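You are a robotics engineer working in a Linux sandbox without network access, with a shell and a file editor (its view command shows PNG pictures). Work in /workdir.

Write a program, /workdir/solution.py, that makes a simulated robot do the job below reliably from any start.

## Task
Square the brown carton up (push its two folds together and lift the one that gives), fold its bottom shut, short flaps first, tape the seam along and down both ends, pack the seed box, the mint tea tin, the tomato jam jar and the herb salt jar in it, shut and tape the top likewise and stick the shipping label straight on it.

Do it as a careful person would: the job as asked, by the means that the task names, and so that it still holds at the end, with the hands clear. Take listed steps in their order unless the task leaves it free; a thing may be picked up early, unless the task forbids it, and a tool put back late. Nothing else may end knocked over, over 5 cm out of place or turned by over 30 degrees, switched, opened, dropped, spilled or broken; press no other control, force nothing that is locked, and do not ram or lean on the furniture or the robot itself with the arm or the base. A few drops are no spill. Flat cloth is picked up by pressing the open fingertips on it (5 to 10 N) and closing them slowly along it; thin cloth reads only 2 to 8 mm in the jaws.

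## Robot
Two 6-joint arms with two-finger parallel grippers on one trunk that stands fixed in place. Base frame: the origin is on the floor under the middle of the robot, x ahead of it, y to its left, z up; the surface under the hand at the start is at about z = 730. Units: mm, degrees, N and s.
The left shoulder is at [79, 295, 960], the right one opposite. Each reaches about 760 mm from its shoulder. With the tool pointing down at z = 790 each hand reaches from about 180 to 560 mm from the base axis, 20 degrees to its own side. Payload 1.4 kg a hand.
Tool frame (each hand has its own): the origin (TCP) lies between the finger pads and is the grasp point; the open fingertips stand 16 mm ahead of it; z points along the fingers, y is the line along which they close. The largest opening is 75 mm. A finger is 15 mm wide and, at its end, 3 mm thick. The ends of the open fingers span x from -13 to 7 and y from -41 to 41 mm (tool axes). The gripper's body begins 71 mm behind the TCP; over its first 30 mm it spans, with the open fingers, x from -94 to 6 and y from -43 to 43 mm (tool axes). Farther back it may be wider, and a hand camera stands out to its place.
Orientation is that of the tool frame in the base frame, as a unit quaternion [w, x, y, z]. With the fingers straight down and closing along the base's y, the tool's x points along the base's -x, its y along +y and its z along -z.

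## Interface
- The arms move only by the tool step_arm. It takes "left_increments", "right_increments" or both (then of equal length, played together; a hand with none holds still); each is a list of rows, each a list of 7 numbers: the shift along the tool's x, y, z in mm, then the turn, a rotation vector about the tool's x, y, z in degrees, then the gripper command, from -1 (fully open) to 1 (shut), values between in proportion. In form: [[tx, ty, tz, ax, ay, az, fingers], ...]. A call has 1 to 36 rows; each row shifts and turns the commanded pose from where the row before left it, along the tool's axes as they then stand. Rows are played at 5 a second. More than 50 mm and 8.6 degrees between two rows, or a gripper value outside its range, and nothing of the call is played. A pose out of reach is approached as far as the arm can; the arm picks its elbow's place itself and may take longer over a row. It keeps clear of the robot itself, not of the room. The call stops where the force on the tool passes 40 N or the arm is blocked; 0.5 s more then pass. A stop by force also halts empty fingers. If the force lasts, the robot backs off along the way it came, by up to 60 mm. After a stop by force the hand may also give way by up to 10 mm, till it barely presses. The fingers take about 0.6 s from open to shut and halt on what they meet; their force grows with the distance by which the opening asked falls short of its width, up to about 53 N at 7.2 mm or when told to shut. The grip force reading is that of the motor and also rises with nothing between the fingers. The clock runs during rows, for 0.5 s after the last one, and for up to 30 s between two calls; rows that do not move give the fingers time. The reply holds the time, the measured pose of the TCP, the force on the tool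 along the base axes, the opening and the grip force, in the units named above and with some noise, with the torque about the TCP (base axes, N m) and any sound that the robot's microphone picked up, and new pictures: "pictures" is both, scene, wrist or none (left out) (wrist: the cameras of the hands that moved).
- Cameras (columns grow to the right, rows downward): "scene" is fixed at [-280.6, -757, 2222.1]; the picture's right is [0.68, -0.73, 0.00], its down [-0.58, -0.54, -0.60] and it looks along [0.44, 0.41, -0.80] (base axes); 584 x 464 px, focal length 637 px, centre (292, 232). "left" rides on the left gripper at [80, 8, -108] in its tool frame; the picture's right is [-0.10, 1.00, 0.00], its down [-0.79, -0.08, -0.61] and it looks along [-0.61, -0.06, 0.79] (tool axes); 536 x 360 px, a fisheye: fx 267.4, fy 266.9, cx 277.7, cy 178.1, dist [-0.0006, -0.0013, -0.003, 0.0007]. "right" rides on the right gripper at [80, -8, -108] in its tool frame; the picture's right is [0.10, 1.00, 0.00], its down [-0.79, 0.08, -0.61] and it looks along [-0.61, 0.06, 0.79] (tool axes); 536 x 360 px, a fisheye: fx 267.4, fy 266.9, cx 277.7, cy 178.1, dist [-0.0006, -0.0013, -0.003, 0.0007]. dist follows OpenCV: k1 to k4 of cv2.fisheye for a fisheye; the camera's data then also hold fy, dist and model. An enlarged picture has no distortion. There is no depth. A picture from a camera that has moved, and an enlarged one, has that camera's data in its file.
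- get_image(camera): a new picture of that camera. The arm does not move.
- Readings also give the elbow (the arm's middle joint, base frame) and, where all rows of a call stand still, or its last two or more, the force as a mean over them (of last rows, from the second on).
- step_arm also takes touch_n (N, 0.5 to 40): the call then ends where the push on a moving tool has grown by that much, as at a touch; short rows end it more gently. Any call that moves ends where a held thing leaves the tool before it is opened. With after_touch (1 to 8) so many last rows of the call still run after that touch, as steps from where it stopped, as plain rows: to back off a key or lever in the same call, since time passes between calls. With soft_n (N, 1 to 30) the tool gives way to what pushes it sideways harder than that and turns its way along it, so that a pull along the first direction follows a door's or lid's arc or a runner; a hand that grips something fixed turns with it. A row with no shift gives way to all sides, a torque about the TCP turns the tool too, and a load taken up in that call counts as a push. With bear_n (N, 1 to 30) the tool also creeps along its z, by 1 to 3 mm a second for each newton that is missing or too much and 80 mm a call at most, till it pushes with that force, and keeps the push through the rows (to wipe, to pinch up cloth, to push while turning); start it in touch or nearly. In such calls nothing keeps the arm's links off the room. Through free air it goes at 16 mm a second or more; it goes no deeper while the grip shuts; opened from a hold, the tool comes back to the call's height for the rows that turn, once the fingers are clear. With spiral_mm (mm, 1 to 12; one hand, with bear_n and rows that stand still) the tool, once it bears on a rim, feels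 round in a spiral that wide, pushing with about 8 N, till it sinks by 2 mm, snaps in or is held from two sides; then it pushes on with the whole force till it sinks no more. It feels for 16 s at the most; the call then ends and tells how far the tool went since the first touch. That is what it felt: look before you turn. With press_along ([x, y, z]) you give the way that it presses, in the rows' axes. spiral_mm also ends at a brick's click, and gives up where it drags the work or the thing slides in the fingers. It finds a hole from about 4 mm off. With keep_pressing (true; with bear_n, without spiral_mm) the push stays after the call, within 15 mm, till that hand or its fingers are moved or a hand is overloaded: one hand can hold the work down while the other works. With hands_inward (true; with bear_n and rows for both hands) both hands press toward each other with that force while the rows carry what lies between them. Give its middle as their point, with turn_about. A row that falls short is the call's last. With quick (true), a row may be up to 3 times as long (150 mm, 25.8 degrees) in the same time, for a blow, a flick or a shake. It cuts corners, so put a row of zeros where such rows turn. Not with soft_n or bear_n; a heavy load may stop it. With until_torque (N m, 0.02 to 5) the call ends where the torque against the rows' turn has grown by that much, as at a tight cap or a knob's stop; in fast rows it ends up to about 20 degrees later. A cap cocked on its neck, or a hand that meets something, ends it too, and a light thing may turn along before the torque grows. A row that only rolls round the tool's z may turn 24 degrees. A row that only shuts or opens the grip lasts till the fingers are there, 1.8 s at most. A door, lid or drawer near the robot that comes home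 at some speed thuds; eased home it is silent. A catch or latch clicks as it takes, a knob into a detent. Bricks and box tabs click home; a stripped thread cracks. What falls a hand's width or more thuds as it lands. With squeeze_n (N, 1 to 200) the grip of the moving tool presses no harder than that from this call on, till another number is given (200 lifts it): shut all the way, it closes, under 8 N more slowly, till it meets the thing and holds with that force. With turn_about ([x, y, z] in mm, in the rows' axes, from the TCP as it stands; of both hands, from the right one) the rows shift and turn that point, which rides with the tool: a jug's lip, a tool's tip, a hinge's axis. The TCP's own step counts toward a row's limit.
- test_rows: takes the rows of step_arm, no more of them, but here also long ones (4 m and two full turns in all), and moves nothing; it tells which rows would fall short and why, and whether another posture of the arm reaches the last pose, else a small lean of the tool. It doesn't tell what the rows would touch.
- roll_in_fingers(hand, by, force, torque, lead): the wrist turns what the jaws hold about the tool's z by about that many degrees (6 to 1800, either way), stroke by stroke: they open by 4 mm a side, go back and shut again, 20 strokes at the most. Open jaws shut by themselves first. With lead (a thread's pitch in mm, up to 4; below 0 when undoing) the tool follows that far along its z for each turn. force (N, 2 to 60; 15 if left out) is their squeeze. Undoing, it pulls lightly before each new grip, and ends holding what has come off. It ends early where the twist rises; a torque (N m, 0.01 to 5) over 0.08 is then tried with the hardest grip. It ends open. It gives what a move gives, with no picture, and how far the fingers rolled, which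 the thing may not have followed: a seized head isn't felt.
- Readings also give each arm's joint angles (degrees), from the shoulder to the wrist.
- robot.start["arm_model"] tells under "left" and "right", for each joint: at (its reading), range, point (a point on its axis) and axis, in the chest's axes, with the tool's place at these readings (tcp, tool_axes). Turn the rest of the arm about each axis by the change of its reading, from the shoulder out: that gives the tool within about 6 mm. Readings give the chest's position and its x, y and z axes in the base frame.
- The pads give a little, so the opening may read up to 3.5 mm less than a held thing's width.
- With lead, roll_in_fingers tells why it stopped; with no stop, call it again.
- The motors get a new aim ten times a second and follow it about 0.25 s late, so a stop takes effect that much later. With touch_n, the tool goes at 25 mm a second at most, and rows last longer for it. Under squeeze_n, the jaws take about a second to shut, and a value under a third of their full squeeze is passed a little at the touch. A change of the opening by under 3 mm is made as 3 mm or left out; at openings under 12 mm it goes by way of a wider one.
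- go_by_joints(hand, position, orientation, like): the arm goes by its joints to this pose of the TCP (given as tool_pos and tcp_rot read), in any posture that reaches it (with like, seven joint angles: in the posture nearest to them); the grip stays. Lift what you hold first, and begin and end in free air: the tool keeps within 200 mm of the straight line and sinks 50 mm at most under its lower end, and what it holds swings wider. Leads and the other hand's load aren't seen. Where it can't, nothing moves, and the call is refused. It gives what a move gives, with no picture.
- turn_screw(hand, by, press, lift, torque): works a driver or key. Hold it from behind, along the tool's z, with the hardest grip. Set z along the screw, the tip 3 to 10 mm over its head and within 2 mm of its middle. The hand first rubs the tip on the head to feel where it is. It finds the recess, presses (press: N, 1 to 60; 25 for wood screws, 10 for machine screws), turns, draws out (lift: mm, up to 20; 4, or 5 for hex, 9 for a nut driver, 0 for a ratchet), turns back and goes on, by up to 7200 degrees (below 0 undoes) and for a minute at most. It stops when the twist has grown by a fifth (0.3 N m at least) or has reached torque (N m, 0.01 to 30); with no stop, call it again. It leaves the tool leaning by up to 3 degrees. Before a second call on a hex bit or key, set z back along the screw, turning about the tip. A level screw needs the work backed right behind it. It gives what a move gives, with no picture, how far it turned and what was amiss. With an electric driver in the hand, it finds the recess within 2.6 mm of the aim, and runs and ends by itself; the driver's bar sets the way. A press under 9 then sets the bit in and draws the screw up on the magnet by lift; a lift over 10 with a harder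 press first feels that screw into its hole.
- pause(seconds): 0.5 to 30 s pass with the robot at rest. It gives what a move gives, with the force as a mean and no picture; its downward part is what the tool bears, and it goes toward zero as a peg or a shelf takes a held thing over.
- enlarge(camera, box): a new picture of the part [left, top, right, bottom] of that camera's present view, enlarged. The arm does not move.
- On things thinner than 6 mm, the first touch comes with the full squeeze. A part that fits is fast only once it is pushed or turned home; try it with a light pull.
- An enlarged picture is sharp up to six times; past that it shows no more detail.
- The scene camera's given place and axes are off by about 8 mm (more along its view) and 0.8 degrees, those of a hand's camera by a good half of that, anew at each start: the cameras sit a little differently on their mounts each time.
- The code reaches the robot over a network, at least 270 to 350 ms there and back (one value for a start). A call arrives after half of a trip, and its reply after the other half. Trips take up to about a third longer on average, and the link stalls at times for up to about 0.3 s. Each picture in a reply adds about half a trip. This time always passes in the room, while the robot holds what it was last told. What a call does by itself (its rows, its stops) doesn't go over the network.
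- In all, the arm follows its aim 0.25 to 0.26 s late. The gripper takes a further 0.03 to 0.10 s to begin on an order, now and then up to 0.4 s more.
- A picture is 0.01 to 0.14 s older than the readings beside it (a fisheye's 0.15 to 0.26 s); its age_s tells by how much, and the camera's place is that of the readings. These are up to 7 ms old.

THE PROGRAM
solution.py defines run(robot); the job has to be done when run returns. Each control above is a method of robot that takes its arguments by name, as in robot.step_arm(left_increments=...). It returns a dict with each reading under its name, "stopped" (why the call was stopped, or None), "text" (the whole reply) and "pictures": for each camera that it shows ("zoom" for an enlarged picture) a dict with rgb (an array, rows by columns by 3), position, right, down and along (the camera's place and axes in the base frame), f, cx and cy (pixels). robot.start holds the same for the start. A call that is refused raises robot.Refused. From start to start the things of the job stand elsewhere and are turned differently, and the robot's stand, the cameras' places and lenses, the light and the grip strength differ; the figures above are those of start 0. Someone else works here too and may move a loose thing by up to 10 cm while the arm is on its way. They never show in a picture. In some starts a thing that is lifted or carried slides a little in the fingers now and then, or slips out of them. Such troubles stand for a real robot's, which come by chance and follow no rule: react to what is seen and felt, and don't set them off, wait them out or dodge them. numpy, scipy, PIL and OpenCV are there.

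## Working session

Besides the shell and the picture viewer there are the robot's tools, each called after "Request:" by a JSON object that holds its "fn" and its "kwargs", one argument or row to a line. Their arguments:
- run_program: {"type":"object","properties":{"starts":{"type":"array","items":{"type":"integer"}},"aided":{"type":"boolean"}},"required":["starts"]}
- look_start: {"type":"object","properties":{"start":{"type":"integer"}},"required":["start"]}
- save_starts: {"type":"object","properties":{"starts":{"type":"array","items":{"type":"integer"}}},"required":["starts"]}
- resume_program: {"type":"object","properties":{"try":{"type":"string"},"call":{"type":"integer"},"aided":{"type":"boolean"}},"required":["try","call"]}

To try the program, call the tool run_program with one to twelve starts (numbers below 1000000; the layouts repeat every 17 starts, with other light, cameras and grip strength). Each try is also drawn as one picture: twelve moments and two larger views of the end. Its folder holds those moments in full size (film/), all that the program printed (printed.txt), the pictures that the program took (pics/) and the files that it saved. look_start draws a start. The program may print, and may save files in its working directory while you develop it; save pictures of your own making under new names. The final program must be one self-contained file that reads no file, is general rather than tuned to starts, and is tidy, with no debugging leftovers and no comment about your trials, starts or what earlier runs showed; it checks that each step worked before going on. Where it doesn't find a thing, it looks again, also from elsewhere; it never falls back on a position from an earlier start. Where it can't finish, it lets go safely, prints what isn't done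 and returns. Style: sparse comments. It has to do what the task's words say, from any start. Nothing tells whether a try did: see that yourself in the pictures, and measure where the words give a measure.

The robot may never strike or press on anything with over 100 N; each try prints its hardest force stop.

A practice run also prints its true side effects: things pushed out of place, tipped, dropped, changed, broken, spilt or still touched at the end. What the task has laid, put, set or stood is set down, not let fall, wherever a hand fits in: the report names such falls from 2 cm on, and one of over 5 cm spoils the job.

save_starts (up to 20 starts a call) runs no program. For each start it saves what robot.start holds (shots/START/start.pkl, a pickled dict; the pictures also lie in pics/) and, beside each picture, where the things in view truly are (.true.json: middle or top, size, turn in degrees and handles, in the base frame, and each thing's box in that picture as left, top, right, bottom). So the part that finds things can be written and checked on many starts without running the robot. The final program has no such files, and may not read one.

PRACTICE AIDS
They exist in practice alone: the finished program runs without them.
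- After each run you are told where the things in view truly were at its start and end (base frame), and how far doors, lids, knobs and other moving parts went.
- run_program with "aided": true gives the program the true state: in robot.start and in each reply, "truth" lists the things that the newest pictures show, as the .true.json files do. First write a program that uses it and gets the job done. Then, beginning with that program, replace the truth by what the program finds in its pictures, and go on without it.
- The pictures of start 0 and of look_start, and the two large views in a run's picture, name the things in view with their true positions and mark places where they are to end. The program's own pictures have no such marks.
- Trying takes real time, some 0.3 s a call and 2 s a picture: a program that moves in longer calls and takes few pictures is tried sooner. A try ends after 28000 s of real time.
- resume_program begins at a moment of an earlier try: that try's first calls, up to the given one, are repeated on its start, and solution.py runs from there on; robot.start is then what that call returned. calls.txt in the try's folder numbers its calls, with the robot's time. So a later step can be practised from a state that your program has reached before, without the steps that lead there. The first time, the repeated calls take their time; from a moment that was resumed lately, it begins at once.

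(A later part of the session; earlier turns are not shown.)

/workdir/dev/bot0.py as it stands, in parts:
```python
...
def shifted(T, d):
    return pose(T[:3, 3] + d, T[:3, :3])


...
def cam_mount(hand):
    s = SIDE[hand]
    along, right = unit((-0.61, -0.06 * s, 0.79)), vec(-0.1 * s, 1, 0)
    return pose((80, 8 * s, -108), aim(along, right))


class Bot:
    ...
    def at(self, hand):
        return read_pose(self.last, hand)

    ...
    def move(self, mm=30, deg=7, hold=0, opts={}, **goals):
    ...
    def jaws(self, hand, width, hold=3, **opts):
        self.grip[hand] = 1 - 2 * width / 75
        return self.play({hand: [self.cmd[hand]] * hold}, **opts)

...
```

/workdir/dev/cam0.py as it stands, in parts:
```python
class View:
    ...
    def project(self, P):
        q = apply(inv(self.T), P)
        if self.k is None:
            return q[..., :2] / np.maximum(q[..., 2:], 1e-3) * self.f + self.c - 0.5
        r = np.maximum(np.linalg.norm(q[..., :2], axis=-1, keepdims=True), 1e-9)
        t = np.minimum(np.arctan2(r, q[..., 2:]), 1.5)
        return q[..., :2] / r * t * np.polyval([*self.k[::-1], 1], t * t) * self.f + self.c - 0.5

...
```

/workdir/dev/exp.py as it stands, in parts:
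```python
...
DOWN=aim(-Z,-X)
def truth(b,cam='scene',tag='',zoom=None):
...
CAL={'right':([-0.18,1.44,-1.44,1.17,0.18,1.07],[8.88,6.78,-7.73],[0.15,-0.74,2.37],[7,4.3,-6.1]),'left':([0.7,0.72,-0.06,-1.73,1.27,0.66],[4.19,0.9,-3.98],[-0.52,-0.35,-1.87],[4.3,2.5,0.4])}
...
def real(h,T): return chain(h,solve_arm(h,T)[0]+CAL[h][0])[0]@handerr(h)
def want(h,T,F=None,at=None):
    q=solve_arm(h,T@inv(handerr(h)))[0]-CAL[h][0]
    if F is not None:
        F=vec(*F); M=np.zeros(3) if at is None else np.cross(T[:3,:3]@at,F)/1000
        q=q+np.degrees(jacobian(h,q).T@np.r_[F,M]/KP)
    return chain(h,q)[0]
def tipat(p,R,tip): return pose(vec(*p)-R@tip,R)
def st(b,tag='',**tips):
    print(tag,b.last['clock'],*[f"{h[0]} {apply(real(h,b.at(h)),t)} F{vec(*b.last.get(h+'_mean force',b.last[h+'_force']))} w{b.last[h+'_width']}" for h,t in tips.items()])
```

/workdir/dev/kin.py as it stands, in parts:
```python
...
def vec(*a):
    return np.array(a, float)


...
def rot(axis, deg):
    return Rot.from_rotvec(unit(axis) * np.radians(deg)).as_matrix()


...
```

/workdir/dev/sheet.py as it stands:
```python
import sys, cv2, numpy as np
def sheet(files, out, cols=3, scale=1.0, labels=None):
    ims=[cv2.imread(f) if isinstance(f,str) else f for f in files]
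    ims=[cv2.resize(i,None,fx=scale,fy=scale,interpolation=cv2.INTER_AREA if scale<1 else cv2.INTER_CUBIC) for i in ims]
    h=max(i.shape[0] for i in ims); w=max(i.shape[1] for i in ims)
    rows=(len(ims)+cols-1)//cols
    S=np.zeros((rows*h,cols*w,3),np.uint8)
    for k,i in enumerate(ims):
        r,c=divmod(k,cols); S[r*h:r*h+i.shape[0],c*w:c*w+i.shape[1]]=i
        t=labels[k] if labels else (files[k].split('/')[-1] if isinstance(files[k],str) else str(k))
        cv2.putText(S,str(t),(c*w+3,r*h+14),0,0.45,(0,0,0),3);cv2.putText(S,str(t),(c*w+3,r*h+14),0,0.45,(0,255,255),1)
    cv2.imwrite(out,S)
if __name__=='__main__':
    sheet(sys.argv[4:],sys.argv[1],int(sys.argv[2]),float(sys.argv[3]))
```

Request:
{"fn": "resume_program", "kwargs": {
  "try": "runs/009_start4",
  "call": 26,
  "aided": true
}}

```text
start 4: the program ran to its end; ended at 62 s after 20 calls; force stops 0; side effects: parcel right is still touched; parcel back is still touched; parcel left is still touched; picture: runs/010_start4/film.png
truly, at the start (base frame, mm): brown carton middle [410.0, -137.0, 732.0], turned -90.0 degrees; seed box middle [415.0, 60.0, 745.0], turned -82.0 degrees; brown carton inside top [365.0, -137.0, 813.0], turned -90.0 degrees; mint tea tin middle [280.0, 249.0, 762.0], turned 134.0 degrees; tomato jam jar middle [281.0, 71.0, 761.0], turned -89.0 degrees; herb salt jar middle [371.0, 170.0, 759.0], turned 123.0 degrees; shipping label middle [545.0, 128.0, 805.0], turned -90.0 degrees; brown carton left bottom flap middle [323.0, -102.0, 738.0], turned to 0.0 degrees (shut 90.0, open 0.0); brown carton front bottom flap middle [319.0, -137.0, 732.0], turned to 0.0 degrees (shut 90.0, open 0.0); brown carton left wall middle [410.0, -102.0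, 738.0], turned to 2.0 degrees (shut 90.0, open 0.0); brown carton back bottom flap middle [319.0, -297.0, 741.0], turned to 0.0 degrees (shut 90.0, open 0.0); brown carton left top flap middle [497.0, -102.0, 738.0], turned to 0.0 degrees (shut 90.0, open 0.0); brown carton back wall middle [410.0, -297.0, 741.0], turned to 178.0 degrees (shut 90.0, open 0.0); brown carton front top flap middle [501.0, -137.0, 732.0], turned to 0.0 degrees (shut 90.0, open 0.0); brown carton right bottom flap middle [323.0, -332.0, 735.0], turned to -0.0 degrees (shut 90.0, open 0.0); brown carton right wall middle [410.0, -332.0, 735.0], turned to 2.0 degrees (shut 90.0, open 0.0)
truly, at the end (base frame, mm): brown carton middle [408.0, -132.0, 795.0], turned -96.0 degrees; seed box middle [415.0, 60.0, 745.0], turned -82.0 degrees; brown carton inside top [368.0, -82.0, 863.0], turned -96.0 degrees; mint tea tin middle [280.0, 249.0, 762.0], turned 134.0 degrees; tomato jam jar middle [281.0, 71.0, 761.0], turned -89.0 degrees; herb salt jar middle [371.0, 170.0, 759.0], turned 123.0 degrees; shipping label middle [545.0, 128.0, 805.0], turned -90.0 degrees; brown carton right wall middle [392.0, -292.0, 905.0], turned to 2.1 degrees (shut 90.0, open 0.0); brown carton back wall middle [395.0, -259.0, 891.0], turned to 177.9 degrees (shut 90.0, open 0.0); brown carton left wall middle [411.0, -99.0, 781.0], turned to 2.1 degrees (shut 90.0, open 0.0); brown carton right bottom flap middle [305.0, -283.0, 905.0], turned to -0.0 degrees (shut 90.0, open 0.0); brown carton back bottom flap middle [304.0, -250.0, 891.0], turned to 0.0 degrees (shut 90.0, open 0.0); brown carton right top flap middle [479.0, -301.0, 905.0], turned to -0.0 degrees (shut 90.0, open 0.0); brown carton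 left bottom flap middle [324.0, -90.0, 781.0], turned to 0.0 degrees (shut 90.0, open 0.0); brown carton back top flap middle [486.0, -268.0, 891.0], turned to 0.0 degrees (shut 90.0, open 0.0); brown carton left top flap middle [498.0, -108.0, 781.0], turned to 0.0 degrees (shut 90.0, open 0.0)
truly, parts that move: brown carton left bottom flap turns from 90 (shut) to 0 (open) degrees: 0 at the start, 0 to 0 on the way, 0 at the end; brown carton front bottom flap turns from 90 (shut) to 0 (open) degrees: 0 at the start, 0 to 0 on the way, 0 at the end; brown carton left wall turns from 90 (shut) to 0 (open) degrees: 2 at the start, 2 to 2.1 on the way, 2.1 at the end; brown carton back bottom flap turns from 90 (shut) to 0 (open) degrees: 0 at the start, 0 to 0 on the way, 0 at the end; brown carton left top flap turns from 90 (shut) to 0 (open) degrees: 0 at the start, 0 to 0 on the way, 0 at the end; brown carton back wall turns from 90 (shut) to 0 (open) degrees: 178 at the start, 177.9 to 178 on the way, 177.9 at the end; brown carton front top flap turns from 90 (shut) to 0 (open) degrees: 0 at the start, 0 to 0 on the way, 0 at the end; brown carton right bottom flap turns from 90 (shut) to 0 (open) degrees: -0 at the start, -0 to -0 on the way, -0 at the end
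resumed 40.0 40.0
8 42.7 l [412.7 -37.5 728.9] F[ 2.8  3.6 14.3] w0.0 r [ 385.1 -298.7  895.6] F[-2.6 -4.9  2.9] w75.1
  c:[411.0, -132.0, 795.0],y-94.0,t33 rw=2 bw=178 lw=2 rb=-0 bb=0 rt=-0 bt=0 lb=0 lt=0
11 44.8 l [412.4 -38.  729.2] F[-2.   7.1 12.2] w0.0 r [ 384.8 -297.9  895.6] F[-2.5 -6.9  4.6] w75.1
  c:[411.0, -132.0, 795.0],y-94.0,t34 rw=2 bw=178 lw=2 rb=-0 bb=0 rt=-0 bt=0 lb=0 lt=0
14 46.8 l [412.1 -38.6 729.4] F[ 0.3  7.1 13.2] w0.0 r [ 383.1 -298.3  894.5] F[  0.8 -12.4   7.3] w75.1
  c:[411.0, -132.0, 795.0],y-94.0,t33 rw=2 bw=178 lw=2 rb=-0 bb=0 rt=-0 bt=0 lb=0 lt=0
17 48.9 l [412.1 -39.  729.4] F[ 2.1  6.8 13. ] w0.0 r [ 382.  -297.8  894.2] F[ -2.2 -10.8   7.3] w75.1
  c:[410.0, -132.0, 795.0],y-94.0,t33 rw=2 bw=178 lw=2 rb=-0 bb=0 rt=-0 bt=0 lb=0 lt=0
20 51.1 l [412.1 -39.3 729.6] F[-1.5  9.4 11. ] w0.0 r [ 381.7 -297.5  894.3] F[ -1.1 -15.2   9.7] w75.1
  c:[410.0, -132.0, 795.0],y-94.0,t33 rw=2 bw=178 lw=2 rb=-0 bb=0 rt=-0 bt=0 lb=0 lt=0
23 53.1 l [411.8 -39.8 729.7] F[ 0.8  9.4 12.6] w0.0 r [ 380.5 -296.7  894.3] F[ -2.9 -15.2  10.5] w75.1
  c:[410.0, -132.0, 795.0],y-95.0,t33 rw=2 bw=178 lw=2 rb=-0 bb=0 rt=-0 bt=0 lb=0 lt=0
26 55.3 l [411.8 -39.9 730. ] F[ 3.8  8.7 13.2] w0.0 r [ 378.2 -296.5  893.5] F[ -0.5 -20.2  12.8] w75.1
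  c:[409.0, -132.0, 794.0],y-95.0,t33 rw=2 bw=178 lw=2 rb=-0 bb=0 rt=-0 bt=0 lb=0 lt=0
29 57.4 l [411.7 -40.3 729.9] F[-1.4 12.8 11.2] w0.0 r [ 376.9 -295.4  894.3] F[ -3.  -20.6  13. ] w75.1
  c:[409.0, -132.0, 795.0],y-95.0,t33 rw=2 bw=178 lw=2 rb=-0 bb=0 rt=-0 bt=0 lb=0 lt=0
32 59.5 l [411.7 -40.3 730.1] F[-1.3 13.6 10.9] w0.0 r [ 375.8 -294.4  894.8] F[ -4.4 -22.1  14.6] w75.1
  c:[409.0, -132.0, 795.0],y-95.0,t34 rw=2 bw=178 lw=2 rb=-0 bb=0 rt=-0 lb=0 bt=0 lt=0
35 61.6 l [411.3 -40.8 730.3] F[ 3.4 12.3 12.1] w0.0 r [ 372.7 -294.7  893.3] F[ -2.3 -25.6  17.2] w75.1
  c:[408.0, -132.0, 795.0],y-96.0,t33 rw=2 bw=178 lw=2 rb=-0 bb=0 rt=-0 lb=0 bt=0 lt=0
```

```bash
cd /workdir; cat > /tmp/t.py <<'E'
FROM='009_start4'
def zoom(b,cam,P,r):
    V=View(b.robot.start['pictures']['scene'] if 'scene' in b.robot.start.get('pictures',{}) else pickle.load(open('/workdir/shots/4/start.pkl','rb'))['pictures']['scene']) if cam=='scene' else None
    if V is None:
        V=View(pickle.load(open('/workdir/shots/4/start.pkl','rb'))['pictures'][cam],real(cam,b.at(cam))@shifted(cam_mount(cam),CAL[cam][3]))
    c=V.project(vec(*P))
    return b.robot.enlarge(camera=cam,box=[int(c[0]-r),int(c[1]-r*0.8),int(c[0]+r),int(c[1]+r*0.8)])
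def main(b):
    zoom(b,'left',(412,-38,733),50)
    zoom(b,'right',(385,-360,945),70)
    b.robot.get_image(camera='right');b.robot.get_image(camera='scene')
    b.move(left=shifted(b.cmd['left'],vec(0,30,120)))
    b.robot.get_image(camera='scene')
E
cat dev/kin.py dev/bot0.py dev/cam0.py dev/exp.py /tmp/t.py > solution.py
```

```text
(no output)
```

Request:
{"fn": "resume_program", "kwargs": {
  "try": "runs/009_start4",
  "call": 26
}}

```text
start 4: the program ran to its end; ended at 44 s after 6 calls; force stops 0; side effects: parcel right is still touched; parcel back is still touched; parcel left is still touched; picture: runs/011_start4/film.png
truly, at the start (base frame, mm): brown carton middle [410.0, -137.0, 732.0], turned -90.0 degrees; seed box middle [415.0, 60.0, 745.0], turned -82.0 degrees; brown carton inside top [365.0, -137.0, 813.0], turned -90.0 degrees; mint tea tin middle [280.0, 249.0, 762.0], turned 134.0 degrees; tomato jam jar middle [281.0, 71.0, 761.0], turned -89.0 degrees; herb salt jar middle [371.0, 170.0, 759.0], turned 123.0 degrees; shipping label middle [545.0, 128.0, 805.0], turned -90.0 degrees; brown carton left bottom flap middle [323.0, -102.0, 738.0], turned to 0.0 degrees (shut 90.0, open 0.0); brown carton front bottom flap middle [319.0, -137.0, 732.0], turned to 0.0 degrees (shut 90.0, open 0.0); brown carton left wall middle [410.0, -102.0, 738.0], turned to 2.0 degrees (shut 90.0, open 0.0); brown carton back bottom flap middle [319.0, -297.0, 741.0], turned to 0.0 degrees (shut 90.0, open 0.0); brown carton left top flap middle [497.0, -102.0, 738.0], turned to 0.0 degrees (shut 90.0, open 0.0); brown carton back wall middle [410.0, -297.0, 741.0], turned to 178.0 degrees (shut 90.0, open 0.0); brown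 carton front top flap middle [501.0, -137.0, 732.0], turned to 0.0 degrees (shut 90.0, open 0.0); brown carton right bottom flap middle [323.0, -332.0, 735.0], turned to -0.0 degrees (shut 90.0, open 0.0); brown carton right wall middle [410.0, -332.0, 735.0], turned to 2.0 degrees (shut 90.0, open 0.0)
truly, at the end (base frame, mm): brown carton middle [411.0, -96.0, 867.0], turned -93.0 degrees; seed box middle [415.0, 60.0, 745.0], turned -82.0 degrees; brown carton inside top [369.0, -71.0, 947.0], turned -93.0 degrees; mint tea tin middle [280.0, 249.0, 762.0], turned 134.0 degrees; tomato jam jar middle [281.0, 71.0, 761.0], turned -89.0 degrees; herb salt jar middle [371.0, 170.0, 759.0], turned 123.0 degrees; shipping label middle [545.0, 128.0, 805.0], turned -90.0 degrees; brown carton right wall middle [402.0, -283.0, 925.0], turned to 2.1 degrees (shut 90.0, open 0.0); brown carton back wall middle [404.0, -247.0, 921.0], turned to 177.9 degrees (shut 90.0, open 0.0); brown carton left wall middle [413.0, -61.0, 864.0], turned to 2.1 degrees (shut 90.0, open 0.0); brown carton right bottom flap middle [315.0, -278.0, 927.0], turned to -0.0 degrees (shut 90.0, open 0.0); brown carton right top flap middle [489.0, -287.0, 923.0], turned to -0.0 degrees (shut 90.0, open 0.0); brown carton back bottom flap middle [313.0, -242.0, 923.0], turned to 0.0 degrees (shut 90.0, open 0.0); brown carton back top flap middle [495.0, -252.0, 919.0], turned to 0.0 degrees (shut 90.0, open 0.0); brown carton left bottom flap middle [325.0, -56.0, 866.0], turned to 0.0 degrees (shut 90.0, open 0.0); brown carton left top flap middle [500.0, -65.0, 862.0], turned to 0.0 degrees (shut 90.0, open 0.0)
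truly, parts that move: brown carton left bottom flap turns from 90 (shut) to 0 (open) degrees: 0 at the start, 0 to 0 on the way, 0 at the end; brown carton front bottom flap turns from 90 (shut) to 0 (open) degrees: 0 at the start, 0 to 0 on the way, 0 at the end; brown carton left wall turns from 90 (shut) to 0 (open) degrees: 2 at the start, 2 to 2.1 on the way, 2.1 at the end; brown carton back bottom flap turns from 90 (shut) to 0 (open) degrees: 0 at the start, 0 to 0 on the way, 0 at the end; brown carton left top flap turns from 90 (shut) to 0 (open) degrees: 0 at the start, 0 to 0 on the way, 0 at the end; brown carton back wall turns from 90 (shut) to 0 (open) degrees: 178 at the start, 177.9 to 178 on the way, 177.9 at the end; brown carton front top flap turns from 90 (shut) to 0 (open) degrees: 0 at the start, 0 to 0 on the way, 0 at the end; brown carton right bottom flap turns from 90 (shut) to 0 (open) degrees: -0 at the start, -0 to -0 on the way, -0 at the end
resumed 40.0 40.0
```

```bash
cd /workdir/runs/011_start4; python3 /workdir/dev/sheet.py /workdir/dev/v/a.png 3 1 $(ls pics/*.png | grep -v 000_)
```

```text
(no output)
```

View /workdir/dev/v/a.png

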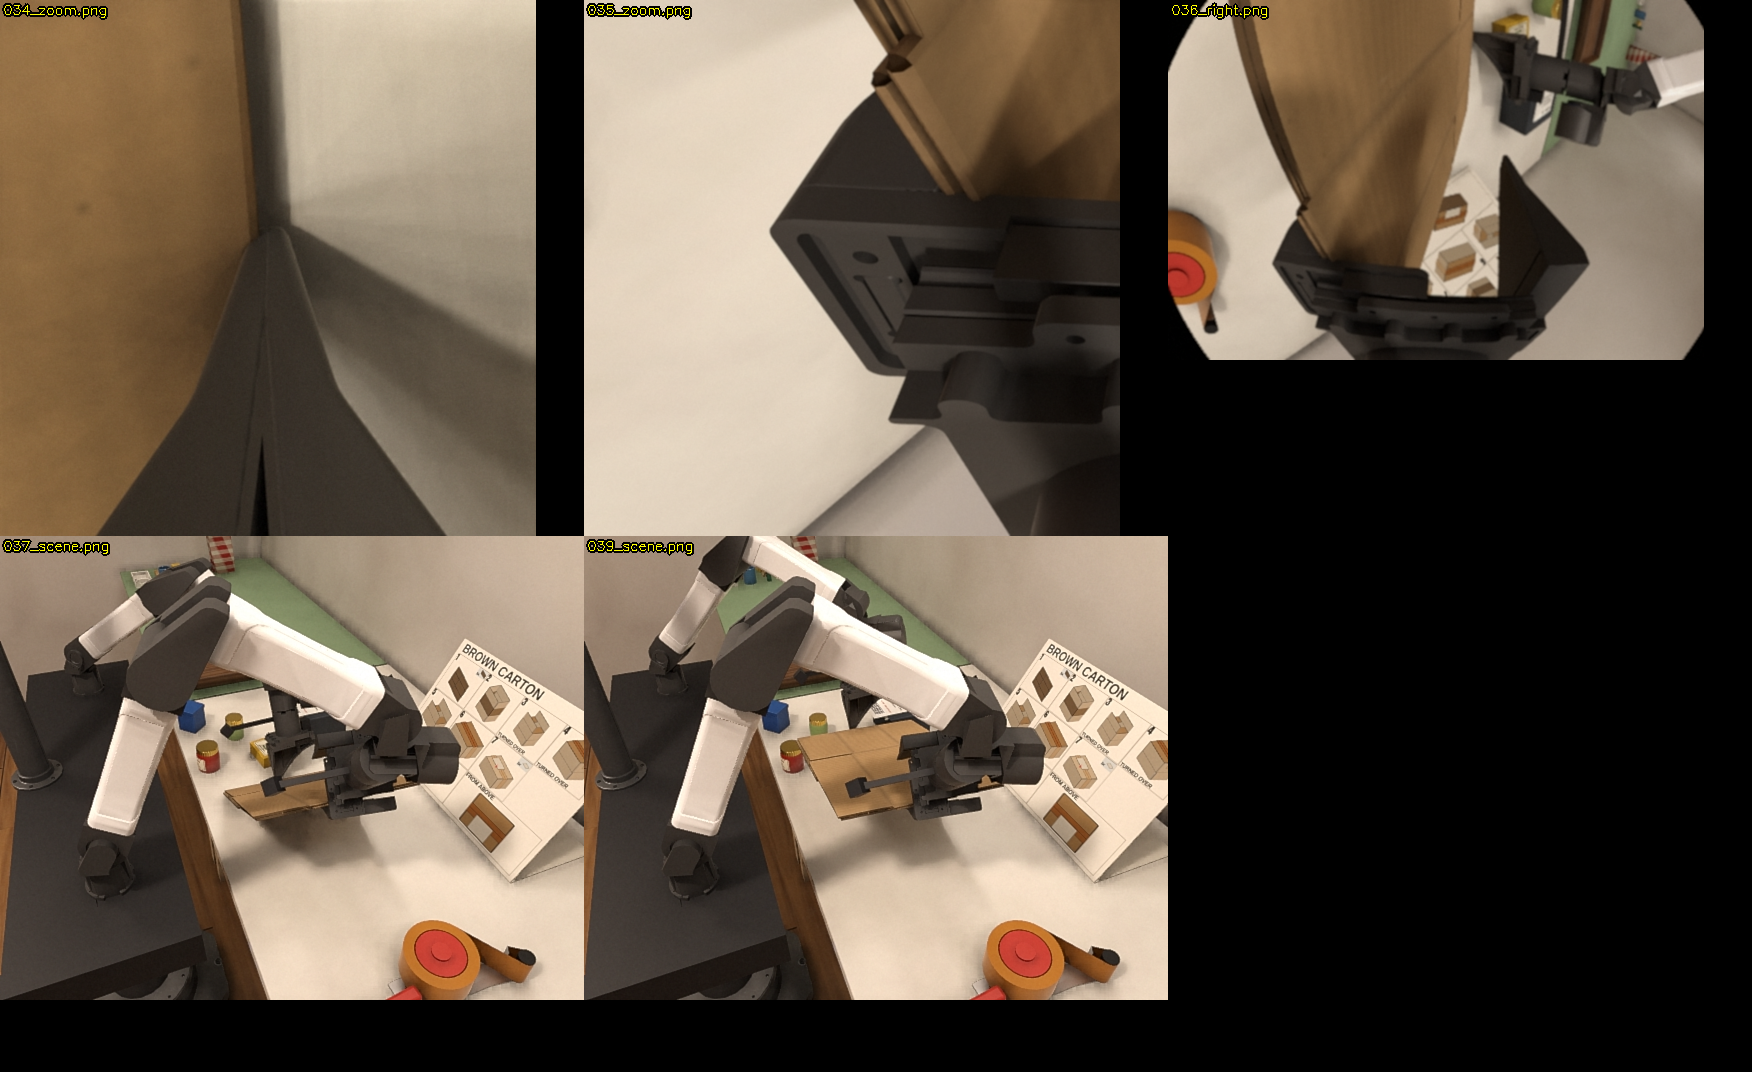

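```bash
cd /workdir
cat > /tmp/t.py <<'E'
def main(b):
    x=410; yl=-22; yr=-412
    RL=lambda t: rot(X,-t)@DOWN
    RR=lambda t: rot(X,t)@rot(Y,-12)@DOWN
    tl,tr=vec(0,37.5,16),vec(5,3,16)
    L=lambda y,z,t,F=None: want('left',tipat((x,y,z),RL(t),tl),F,tl)
    R=lambda y,z,t,F=None: want('right',tipat((x,y,z),RR(t),tr),F,tr)
    S=lambda tag='': st(b,tag,left=tl,right=tr)
    b.grip['right']=1; b.jaws('left',25); tl=vec(0,12.5,16)
    b.move(left=L(yl+12,850,18),right=R(yr-8,850,10))
    b.move(left=L(yl+12,738,18),right=R(yr-8,738,10),hold=2)
    b.move(right=R(yr-8,728,10,(0,0,-15)),left=L(yl+12,730,18),hold=3,mm=5);S()
    b.move(left=L(yl-12,730,18,(0,-6,1)),hold=3,mm=5);S();truth(b)
    b.move(left=L(yl-12,760,15,(0,-8,0)),hold=3,mm=5);S();truth(b)
    for F in range(11,40,3):
        b.move(right=R(yr-8,728,10,(0,0.7*F,-15)),left=L(yl-12,760,15,(0,-F,-0.08*F)),mm=5,hold=3);S(F);truth(b)
        if b.T['c_left_wall']['now']>10: break
E
cat dev/kin.py dev/bot0.py dev/cam0.py dev/exp.py /tmp/t.py > solution.py
```

```text
(no output)
```

Request:
{"fn": "run_program", "kwargs": {
  "starts": [4],
  "aided": true
}}

```text
start 4: the program ran to its end; ended at 40 s after 28 calls; force stops 0; side effects: parcel is still touched; parcel left is still touched; parcel back is still touched; picture: runs/012_start4/film.png
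truly, at the start (base frame, mm): brown carton middle [410.0, -137.0, 732.0], turned -90.0 degrees; seed box middle [415.0, 60.0, 745.0], turned -82.0 degrees; brown carton inside top [365.0, -137.0, 813.0], turned -90.0 degrees; mint tea tin middle [280.0, 249.0, 762.0], turned 134.0 degrees; tomato jam jar middle [281.0, 71.0, 761.0], turned -89.0 degrees; herb salt jar middle [371.0, 170.0, 759.0], turned 123.0 degrees; shipping label middle [545.0, 128.0, 805.0], turned -90.0 degrees; brown carton left bottom flap middle [323.0, -102.0, 738.0], turned to 0.0 degrees (shut 90.0, open 0.0); brown carton front bottom flap middle [319.0, -137.0, 732.0], turned to 0.0 degrees (shut 90.0, open 0.0); brown carton left wall middle [410.0, -102.0, 738.0], turned to 2.0 degrees (shut 90.0, open 0.0); brown carton back bottom flap middle [319.0, -297.0, 741.0], turned to 0.0 degrees (shut 90.0, open 0.0); brown carton left top flap middle [497.0, -102.0, 738.0], turned to 0.0 degrees (shut 90.0, open 0.0); brown carton back wall middle [410.0, -297.0, 741.0], turned to 178.0 degrees (shut 90.0, open 0.0); brown carton front top flap middle [501.0, -137.0, 732.0], turned to 0.0 degrees (shut 90.0, open 0.0); brown carton right bottom flap middle [323.0, -332.0, 735.0], turned to -0.0 degrees (shut 90.0, open 0.0); brown carton right wall middle [410.0, -332.0, 735.0], turned to 2.0 degrees (shut 90.0, open 0.0)
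truly, at the end (base frame, mm): brown carton middle [399.0, -147.0, 746.0], turned -88.0 degrees; seed box middle [415.0, 60.0, 745.0], turned -82.0 degrees; brown carton inside top [355.0, -159.0, 827.0], turned -88.0 degrees; mint tea tin middle [280.0, 249.0, 762.0], turned 134.0 degrees; tomato jam jar middle [281.0, 71.0, 761.0], turned -89.0 degrees; herb salt jar middle [371.0, 170.0, 759.0], turned 123.0 degrees; shipping label middle [545.0, 128.0, 805.0], turned -90.0 degrees; brown carton left wall middle [398.0, -113.0, 766.0], turned to 8.8 degrees (shut 90.0, open 0.0); brown carton right wall middle [406.0, -341.0, 734.0], turned to 8.8 degrees (shut 90.0, open 0.0); brown carton left bottom flap middle [311.0, -116.0, 766.0], turned to 0.0 degrees (shut 90.0, open 0.0); brown carton left top flap middle [485.0, -110.0, 766.0], turned to 0.0 degrees (shut 90.0, open 0.0); brown carton back wall middle [405.0, -307.0, 755.0], turned to 171.2 degrees (shut 90.0, open 0.0); brown carton right bottom flap middle [319.0, -344.0, 734.0], turned to -0.0 degrees (shut 90.0, open 0.0); red tape gun middle [444.0, -550.0, 759.0], turned 5.0 degrees; brown carton front bottom flap middle [308.0, -150.0, 746.0], turned to 0.0 degrees (shut 90.0, open 0.0); brown carton front top flap middle [491.0, -144.0, 746.0], turned to 0.0 degrees (shut 90.0, open 0.0)
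truly, parts that move: brown carton left bottom flap turns from 90 (shut) to 0 (open) degrees: 0 at the start, 0 to 0 on the way, 0 at the end; brown carton front bottom flap turns from 90 (shut) to 0 (open) degrees: 0 at the start, 0 to 0 on the way, 0 at the end; brown carton left wall turns from 90 (shut) to 0 (open) degrees: 2 at the start, 2 to 8.8 on the way, 8.8 at the end; brown carton back bottom flap turns from 90 (shut) to 0 (open) degrees: 0 at the start, 0 to 0 on the way, 0 at the end; brown carton left top flap turns from 90 (shut) to 0 (open) degrees: 0 at the start, 0 to 0 on the way, 0 at the end; brown carton back wall turns from 90 (shut) to 0 (open) degrees: 178 at the start, 171.2 to 178 on the way, 171.2 at the end; brown carton front top flap turns from 90 (shut) to 0 (open) degrees: 0 at the start, 0 to 0 on the way, 0 at the end; brown carton right bottom flap turns from 90 (shut) to 0 (open) degrees: -0 at the start, -0 to -0 on the way, -0 at the end
6.9 -38.2 759.1] F[-0.4  6.7 -1.5] w25.2 r [ 404.3 -420.6  726.7] F[-1.  -0.2 13.2] w0.0
  c:[406.0, -146.0, 748.0],y-89.0,t4 lw=2 lb=0 lt=0 bw=178 rb=-0 red_tape_gun:[444.0, -550.0, 759.0],y5.0,t0 fb=0 ft=0 bt=0
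11 18.4 l [404.7 -39.1 761. ] F[-2.1  9.7 -0.6] w25.2 r [ 404.3 -417.3  726.8] F[-1.8 -6.1 14. ] w0.0
  c:[405.0, -147.0, 750.0],y-89.0,t4 lw=2 rw=2 lb=0 lt=0 bw=178 rb=-0 red_tape_gun:[444.0, -550.0, 759.0],y5.0,t0 fb=0 ft=0
14 20.7 l [403.5 -39.9 761.2] F[-1.1 10.8 -0.9] w25.5 r [ 403.7 -416.7  726.9] F[-1.5 -7.9 14.8] w0.0
  c:[404.0, -147.0, 750.0],y-89.0,t4 lw=2 rw=2 lb=0 lt=0 bw=178 rb=-0 red_tape_gun:[444.0, -550.0, 759.0],y5.0,t0 fb=0 ft=0
17 23.0 l [401.8 -40.6 760.9] F[ 2.9  9.2 -0.4] w25.5 r [ 403.4 -415.7  726.6] F[ -1.9 -10.9  15.5] w0.0
  c:[403.0, -147.0, 749.0],y-89.0,t4 lw=2 lb=0 lt=0 bw=178 rb=-0 red_tape_gun:[444.0, -550.0, 759.0],y5.0,t0 fb=0 ft=0 bt=0
20 25.3 l [401.5 -41.9 764.4] F[-4.  18.   0.2] w25.8 r [ 403.3 -415.1  726.5] F[ -2.3 -12.1  15.9] w0.0
  c:[403.0, -147.0, 752.0],y-89.0,t4 lw=2 lb=0 lt=0 bw=178 rb=-0 red_tape_gun:[444.0, -550.0, 759.0],y5.0,t0 fb=0 ft=-0 bt=0
23 27.6 l [399.3 -42.8 763.3] F[-2.8 18.9 -0.4] w26.1 r [ 403.8 -414.1  726.9] F[ -3.1 -14.9  14.9] w0.0
  c:[401.0, -147.0, 751.0],y-88.0,t4 lw=2 rw=2 lb=0 lt=0 bw=178 rb=-0 red_tape_gun:[444.0, -550.0, 759.0],y5.0,t0 fb=0 ft=-0
26 29.9 l [397.7 -43.5 762.7] F[ 3.5 15.4 -0.1] w26.1 r [ 403.3 -413.6  726.4] F[ -2.1 -16.2  16. ] w0.0
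  c:[400.0, -147.0, 750.0],y-88.0,t4 lw=2 lb=0 lt=0 bw=178 rb=-0 red_tape_gun:[444.0, -550.0, 759.0],y5.0,t0 fb=0 ft=-0 bt=0
29 32.2 l [397.  -45.3 763.3] F[-2.1 22.4  0.2] w26.4 r [ 402.5 -412.6  726.2] F[ -2.1 -18.   14.6] w0.0
  c:[400.0, -147.0, 745.0],y-88.0,t7 lw=8 lb=0 lt=0 bw=172 rb=-0 red_tape_gun:[444.0, -550.0, 759.0],y5.0,t0 fb=0 ft=0 bt=0
32 34.5 l [396.7 -45.9 763.9] F[ 2.8 20.6  0.3] w26.4 r [ 401.8 -411.6  725.8] F[ -3.2 -20.9  14.8] w0.0
  c:[400.0, -147.0, 745.0],y-88.0,t7 lw=8 rw=8 lb=0 lt=0 bw=172 rb=-0 red_tape_gun:[444.0, -550.0, 759.0],y5.0,t0 fb=0 ft=0
35 36.8 l [396.  -47.1 765.2] F[ 3.6 22.9  0.8] w26.7 r [ 401.5 -411.1  725.8] F[ -3.7 -22.2  15.1] w0.0
  c:[400.0, -147.0, 746.0],y-88.0,t7 lw=9 rw=9 lb=0 lt=0 bw=171 rb=-0 red_tape_gun:[444.0, -550.0, 759.0],y5.0,t0 fb=0 ft=0
38 39.1 l [395.5 -48.  765.7] F[-0.5 28.4  1.4] w27.0 r [ 401.5 -410.3  725.7] F[ -2.4 -25.3  15.7] w0.0
  c:[399.0, -147.0, 746.0],y-88.0,t7 lw=9 lb=0 lt=0 bw=171 rb=-0 red_tape_gun:[444.0, -550.0, 759.0],y5.0,t0 fb=0 ft=0 bt=0
```

```bash
cd /workdir; ls; ls dev; cat dev/kin.py
```

```text
dev
pics
runs
shots
solution.py
start0
bot0.py
calib_study.py
calib_study2.py
cam0.py
exp.py
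kin.py
lib0.py
sheet.py
tips_study.py
v
import numpy as np, cv2
from scipy.spatial.transform import Rotation as Rot

X, Y, Z = np.eye(3)
SIDE = {'left': 1.0, 'right': -1.0}
Q_LOW = np.array([-148.0, -88.0, 2.0, -88.0, 2.0, -118.0])
Q_HIGH = np.array([173.0, 118.0, 175.0, 88.0, 178.0, 118.0])


def vec(*a):
    return np.array(a, float)


def unit(v):
    v = np.asarray(v, float)
    return v / np.linalg.norm(v)


def rot(axis, deg):
    return Rot.from_rotvec(unit(axis) * np.radians(deg)).as_matrix()


def rotvec(R):
    return np.degrees(Rot.from_matrix(R).as_rotvec())


def from_rotvec(v):
    return Rot.from_rotvec(np.radians(v)).as_matrix()


def pose(p, R=None):
    T = np.eye(4)
    T[:3, 3] = p
    if R is not None:
        T[:3, :3] = R
    return T


def inv(T):
    return pose(-T[:3, :3].T @ T[:3, 3], T[:3, :3].T)


def apply(T, p):
    return np.asarray(p, float) @ T[:3, :3].T + T[:3, 3]


def aim(z, x):
    z = unit(z)
    x = unit(x - z * (z @ x))
    return np.column_stack([x, np.cross(z, x), z])


def chain(hand, q):
    s = SIDE[hand]
    points = [(60, 300 * s, 919), (80, 300 * s, 960), (80, 300 * s, 1224), (325, 300 * s, 1284), (399, 300 * s, 1284), (434, 300 * s, 1284)]
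    axes = [-s * Z, Y, Y, Y, s * Z, -s * X]
    T, out = np.eye(4), []
    for p, a, d in zip(points, axes, np.asarray(q) - vec(0, 0, 90, 0, 90, 0)):
        out.append((apply(T, p), T[:3, :3] @ a))
        R = rot(a, d)
        T = T @ pose(vec(*p) - R @ p, R)
    return T @ pose((565.3, 300 * s, 1240), aim(X, -Z)), out


def solve_arm(hand, T):
    s = SIDE[hand]
    x, z = T[:3, 0], T[:3, 2]
    w = T[:3, 3] - 166.3 * z - 44 * x - vec(60, 300 * s, 960)
    az = np.arctan2(w[1], w[0])
    out, n = vec(np.cos(az), np.sin(az), 0), vec(-np.sin(az), np.cos(az), 0)
    pitch = np.arctan2(-z[2], z @ out)
    if pitch < -np.pi * 0.75:
        pitch += 2 * np.pi
    d = out * np.cos(pitch) - Z * np.sin(pitch)
    up = np.cross(d, n)
    yaw = np.degrees(np.arcsin(np.clip(z @ n, -1, 1)))
    roll = np.degrees(np.arctan2(np.cross(-up, x) @ z, -up @ x))
    r, h = (w - 74 * d) @ out - 20, (w - 74 * d)[2]
    reach = np.hypot(r, h)
    bend = np.arccos(np.clip((reach ** 2 - 264 ** 2 - 252.24 ** 2) / (2 * 264 * 252.24), -1, 1))
    q2 = np.degrees(np.arctan2(r, h) - np.arctan2(252.24 * np.sin(bend), 264 + 252.24 * np.cos(bend)))
    q3 = np.degrees(bend) + 13.76
    q = vec(-s * np.degrees(az), q2, q3, np.degrees(pitch) - q2 - q3 + 90, 90 + s * yaw, -s * roll)
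    return q, min((q - Q_LOW).min(), (Q_HIGH - q).min(), (516 - reach) / 2)


def jacobian(hand, q):
    T, joints = chain(hand, q)
    return np.array([[*np.cross(a, T[:3, 3] - p) / 1000, *a] for p, a in joints]).T
```

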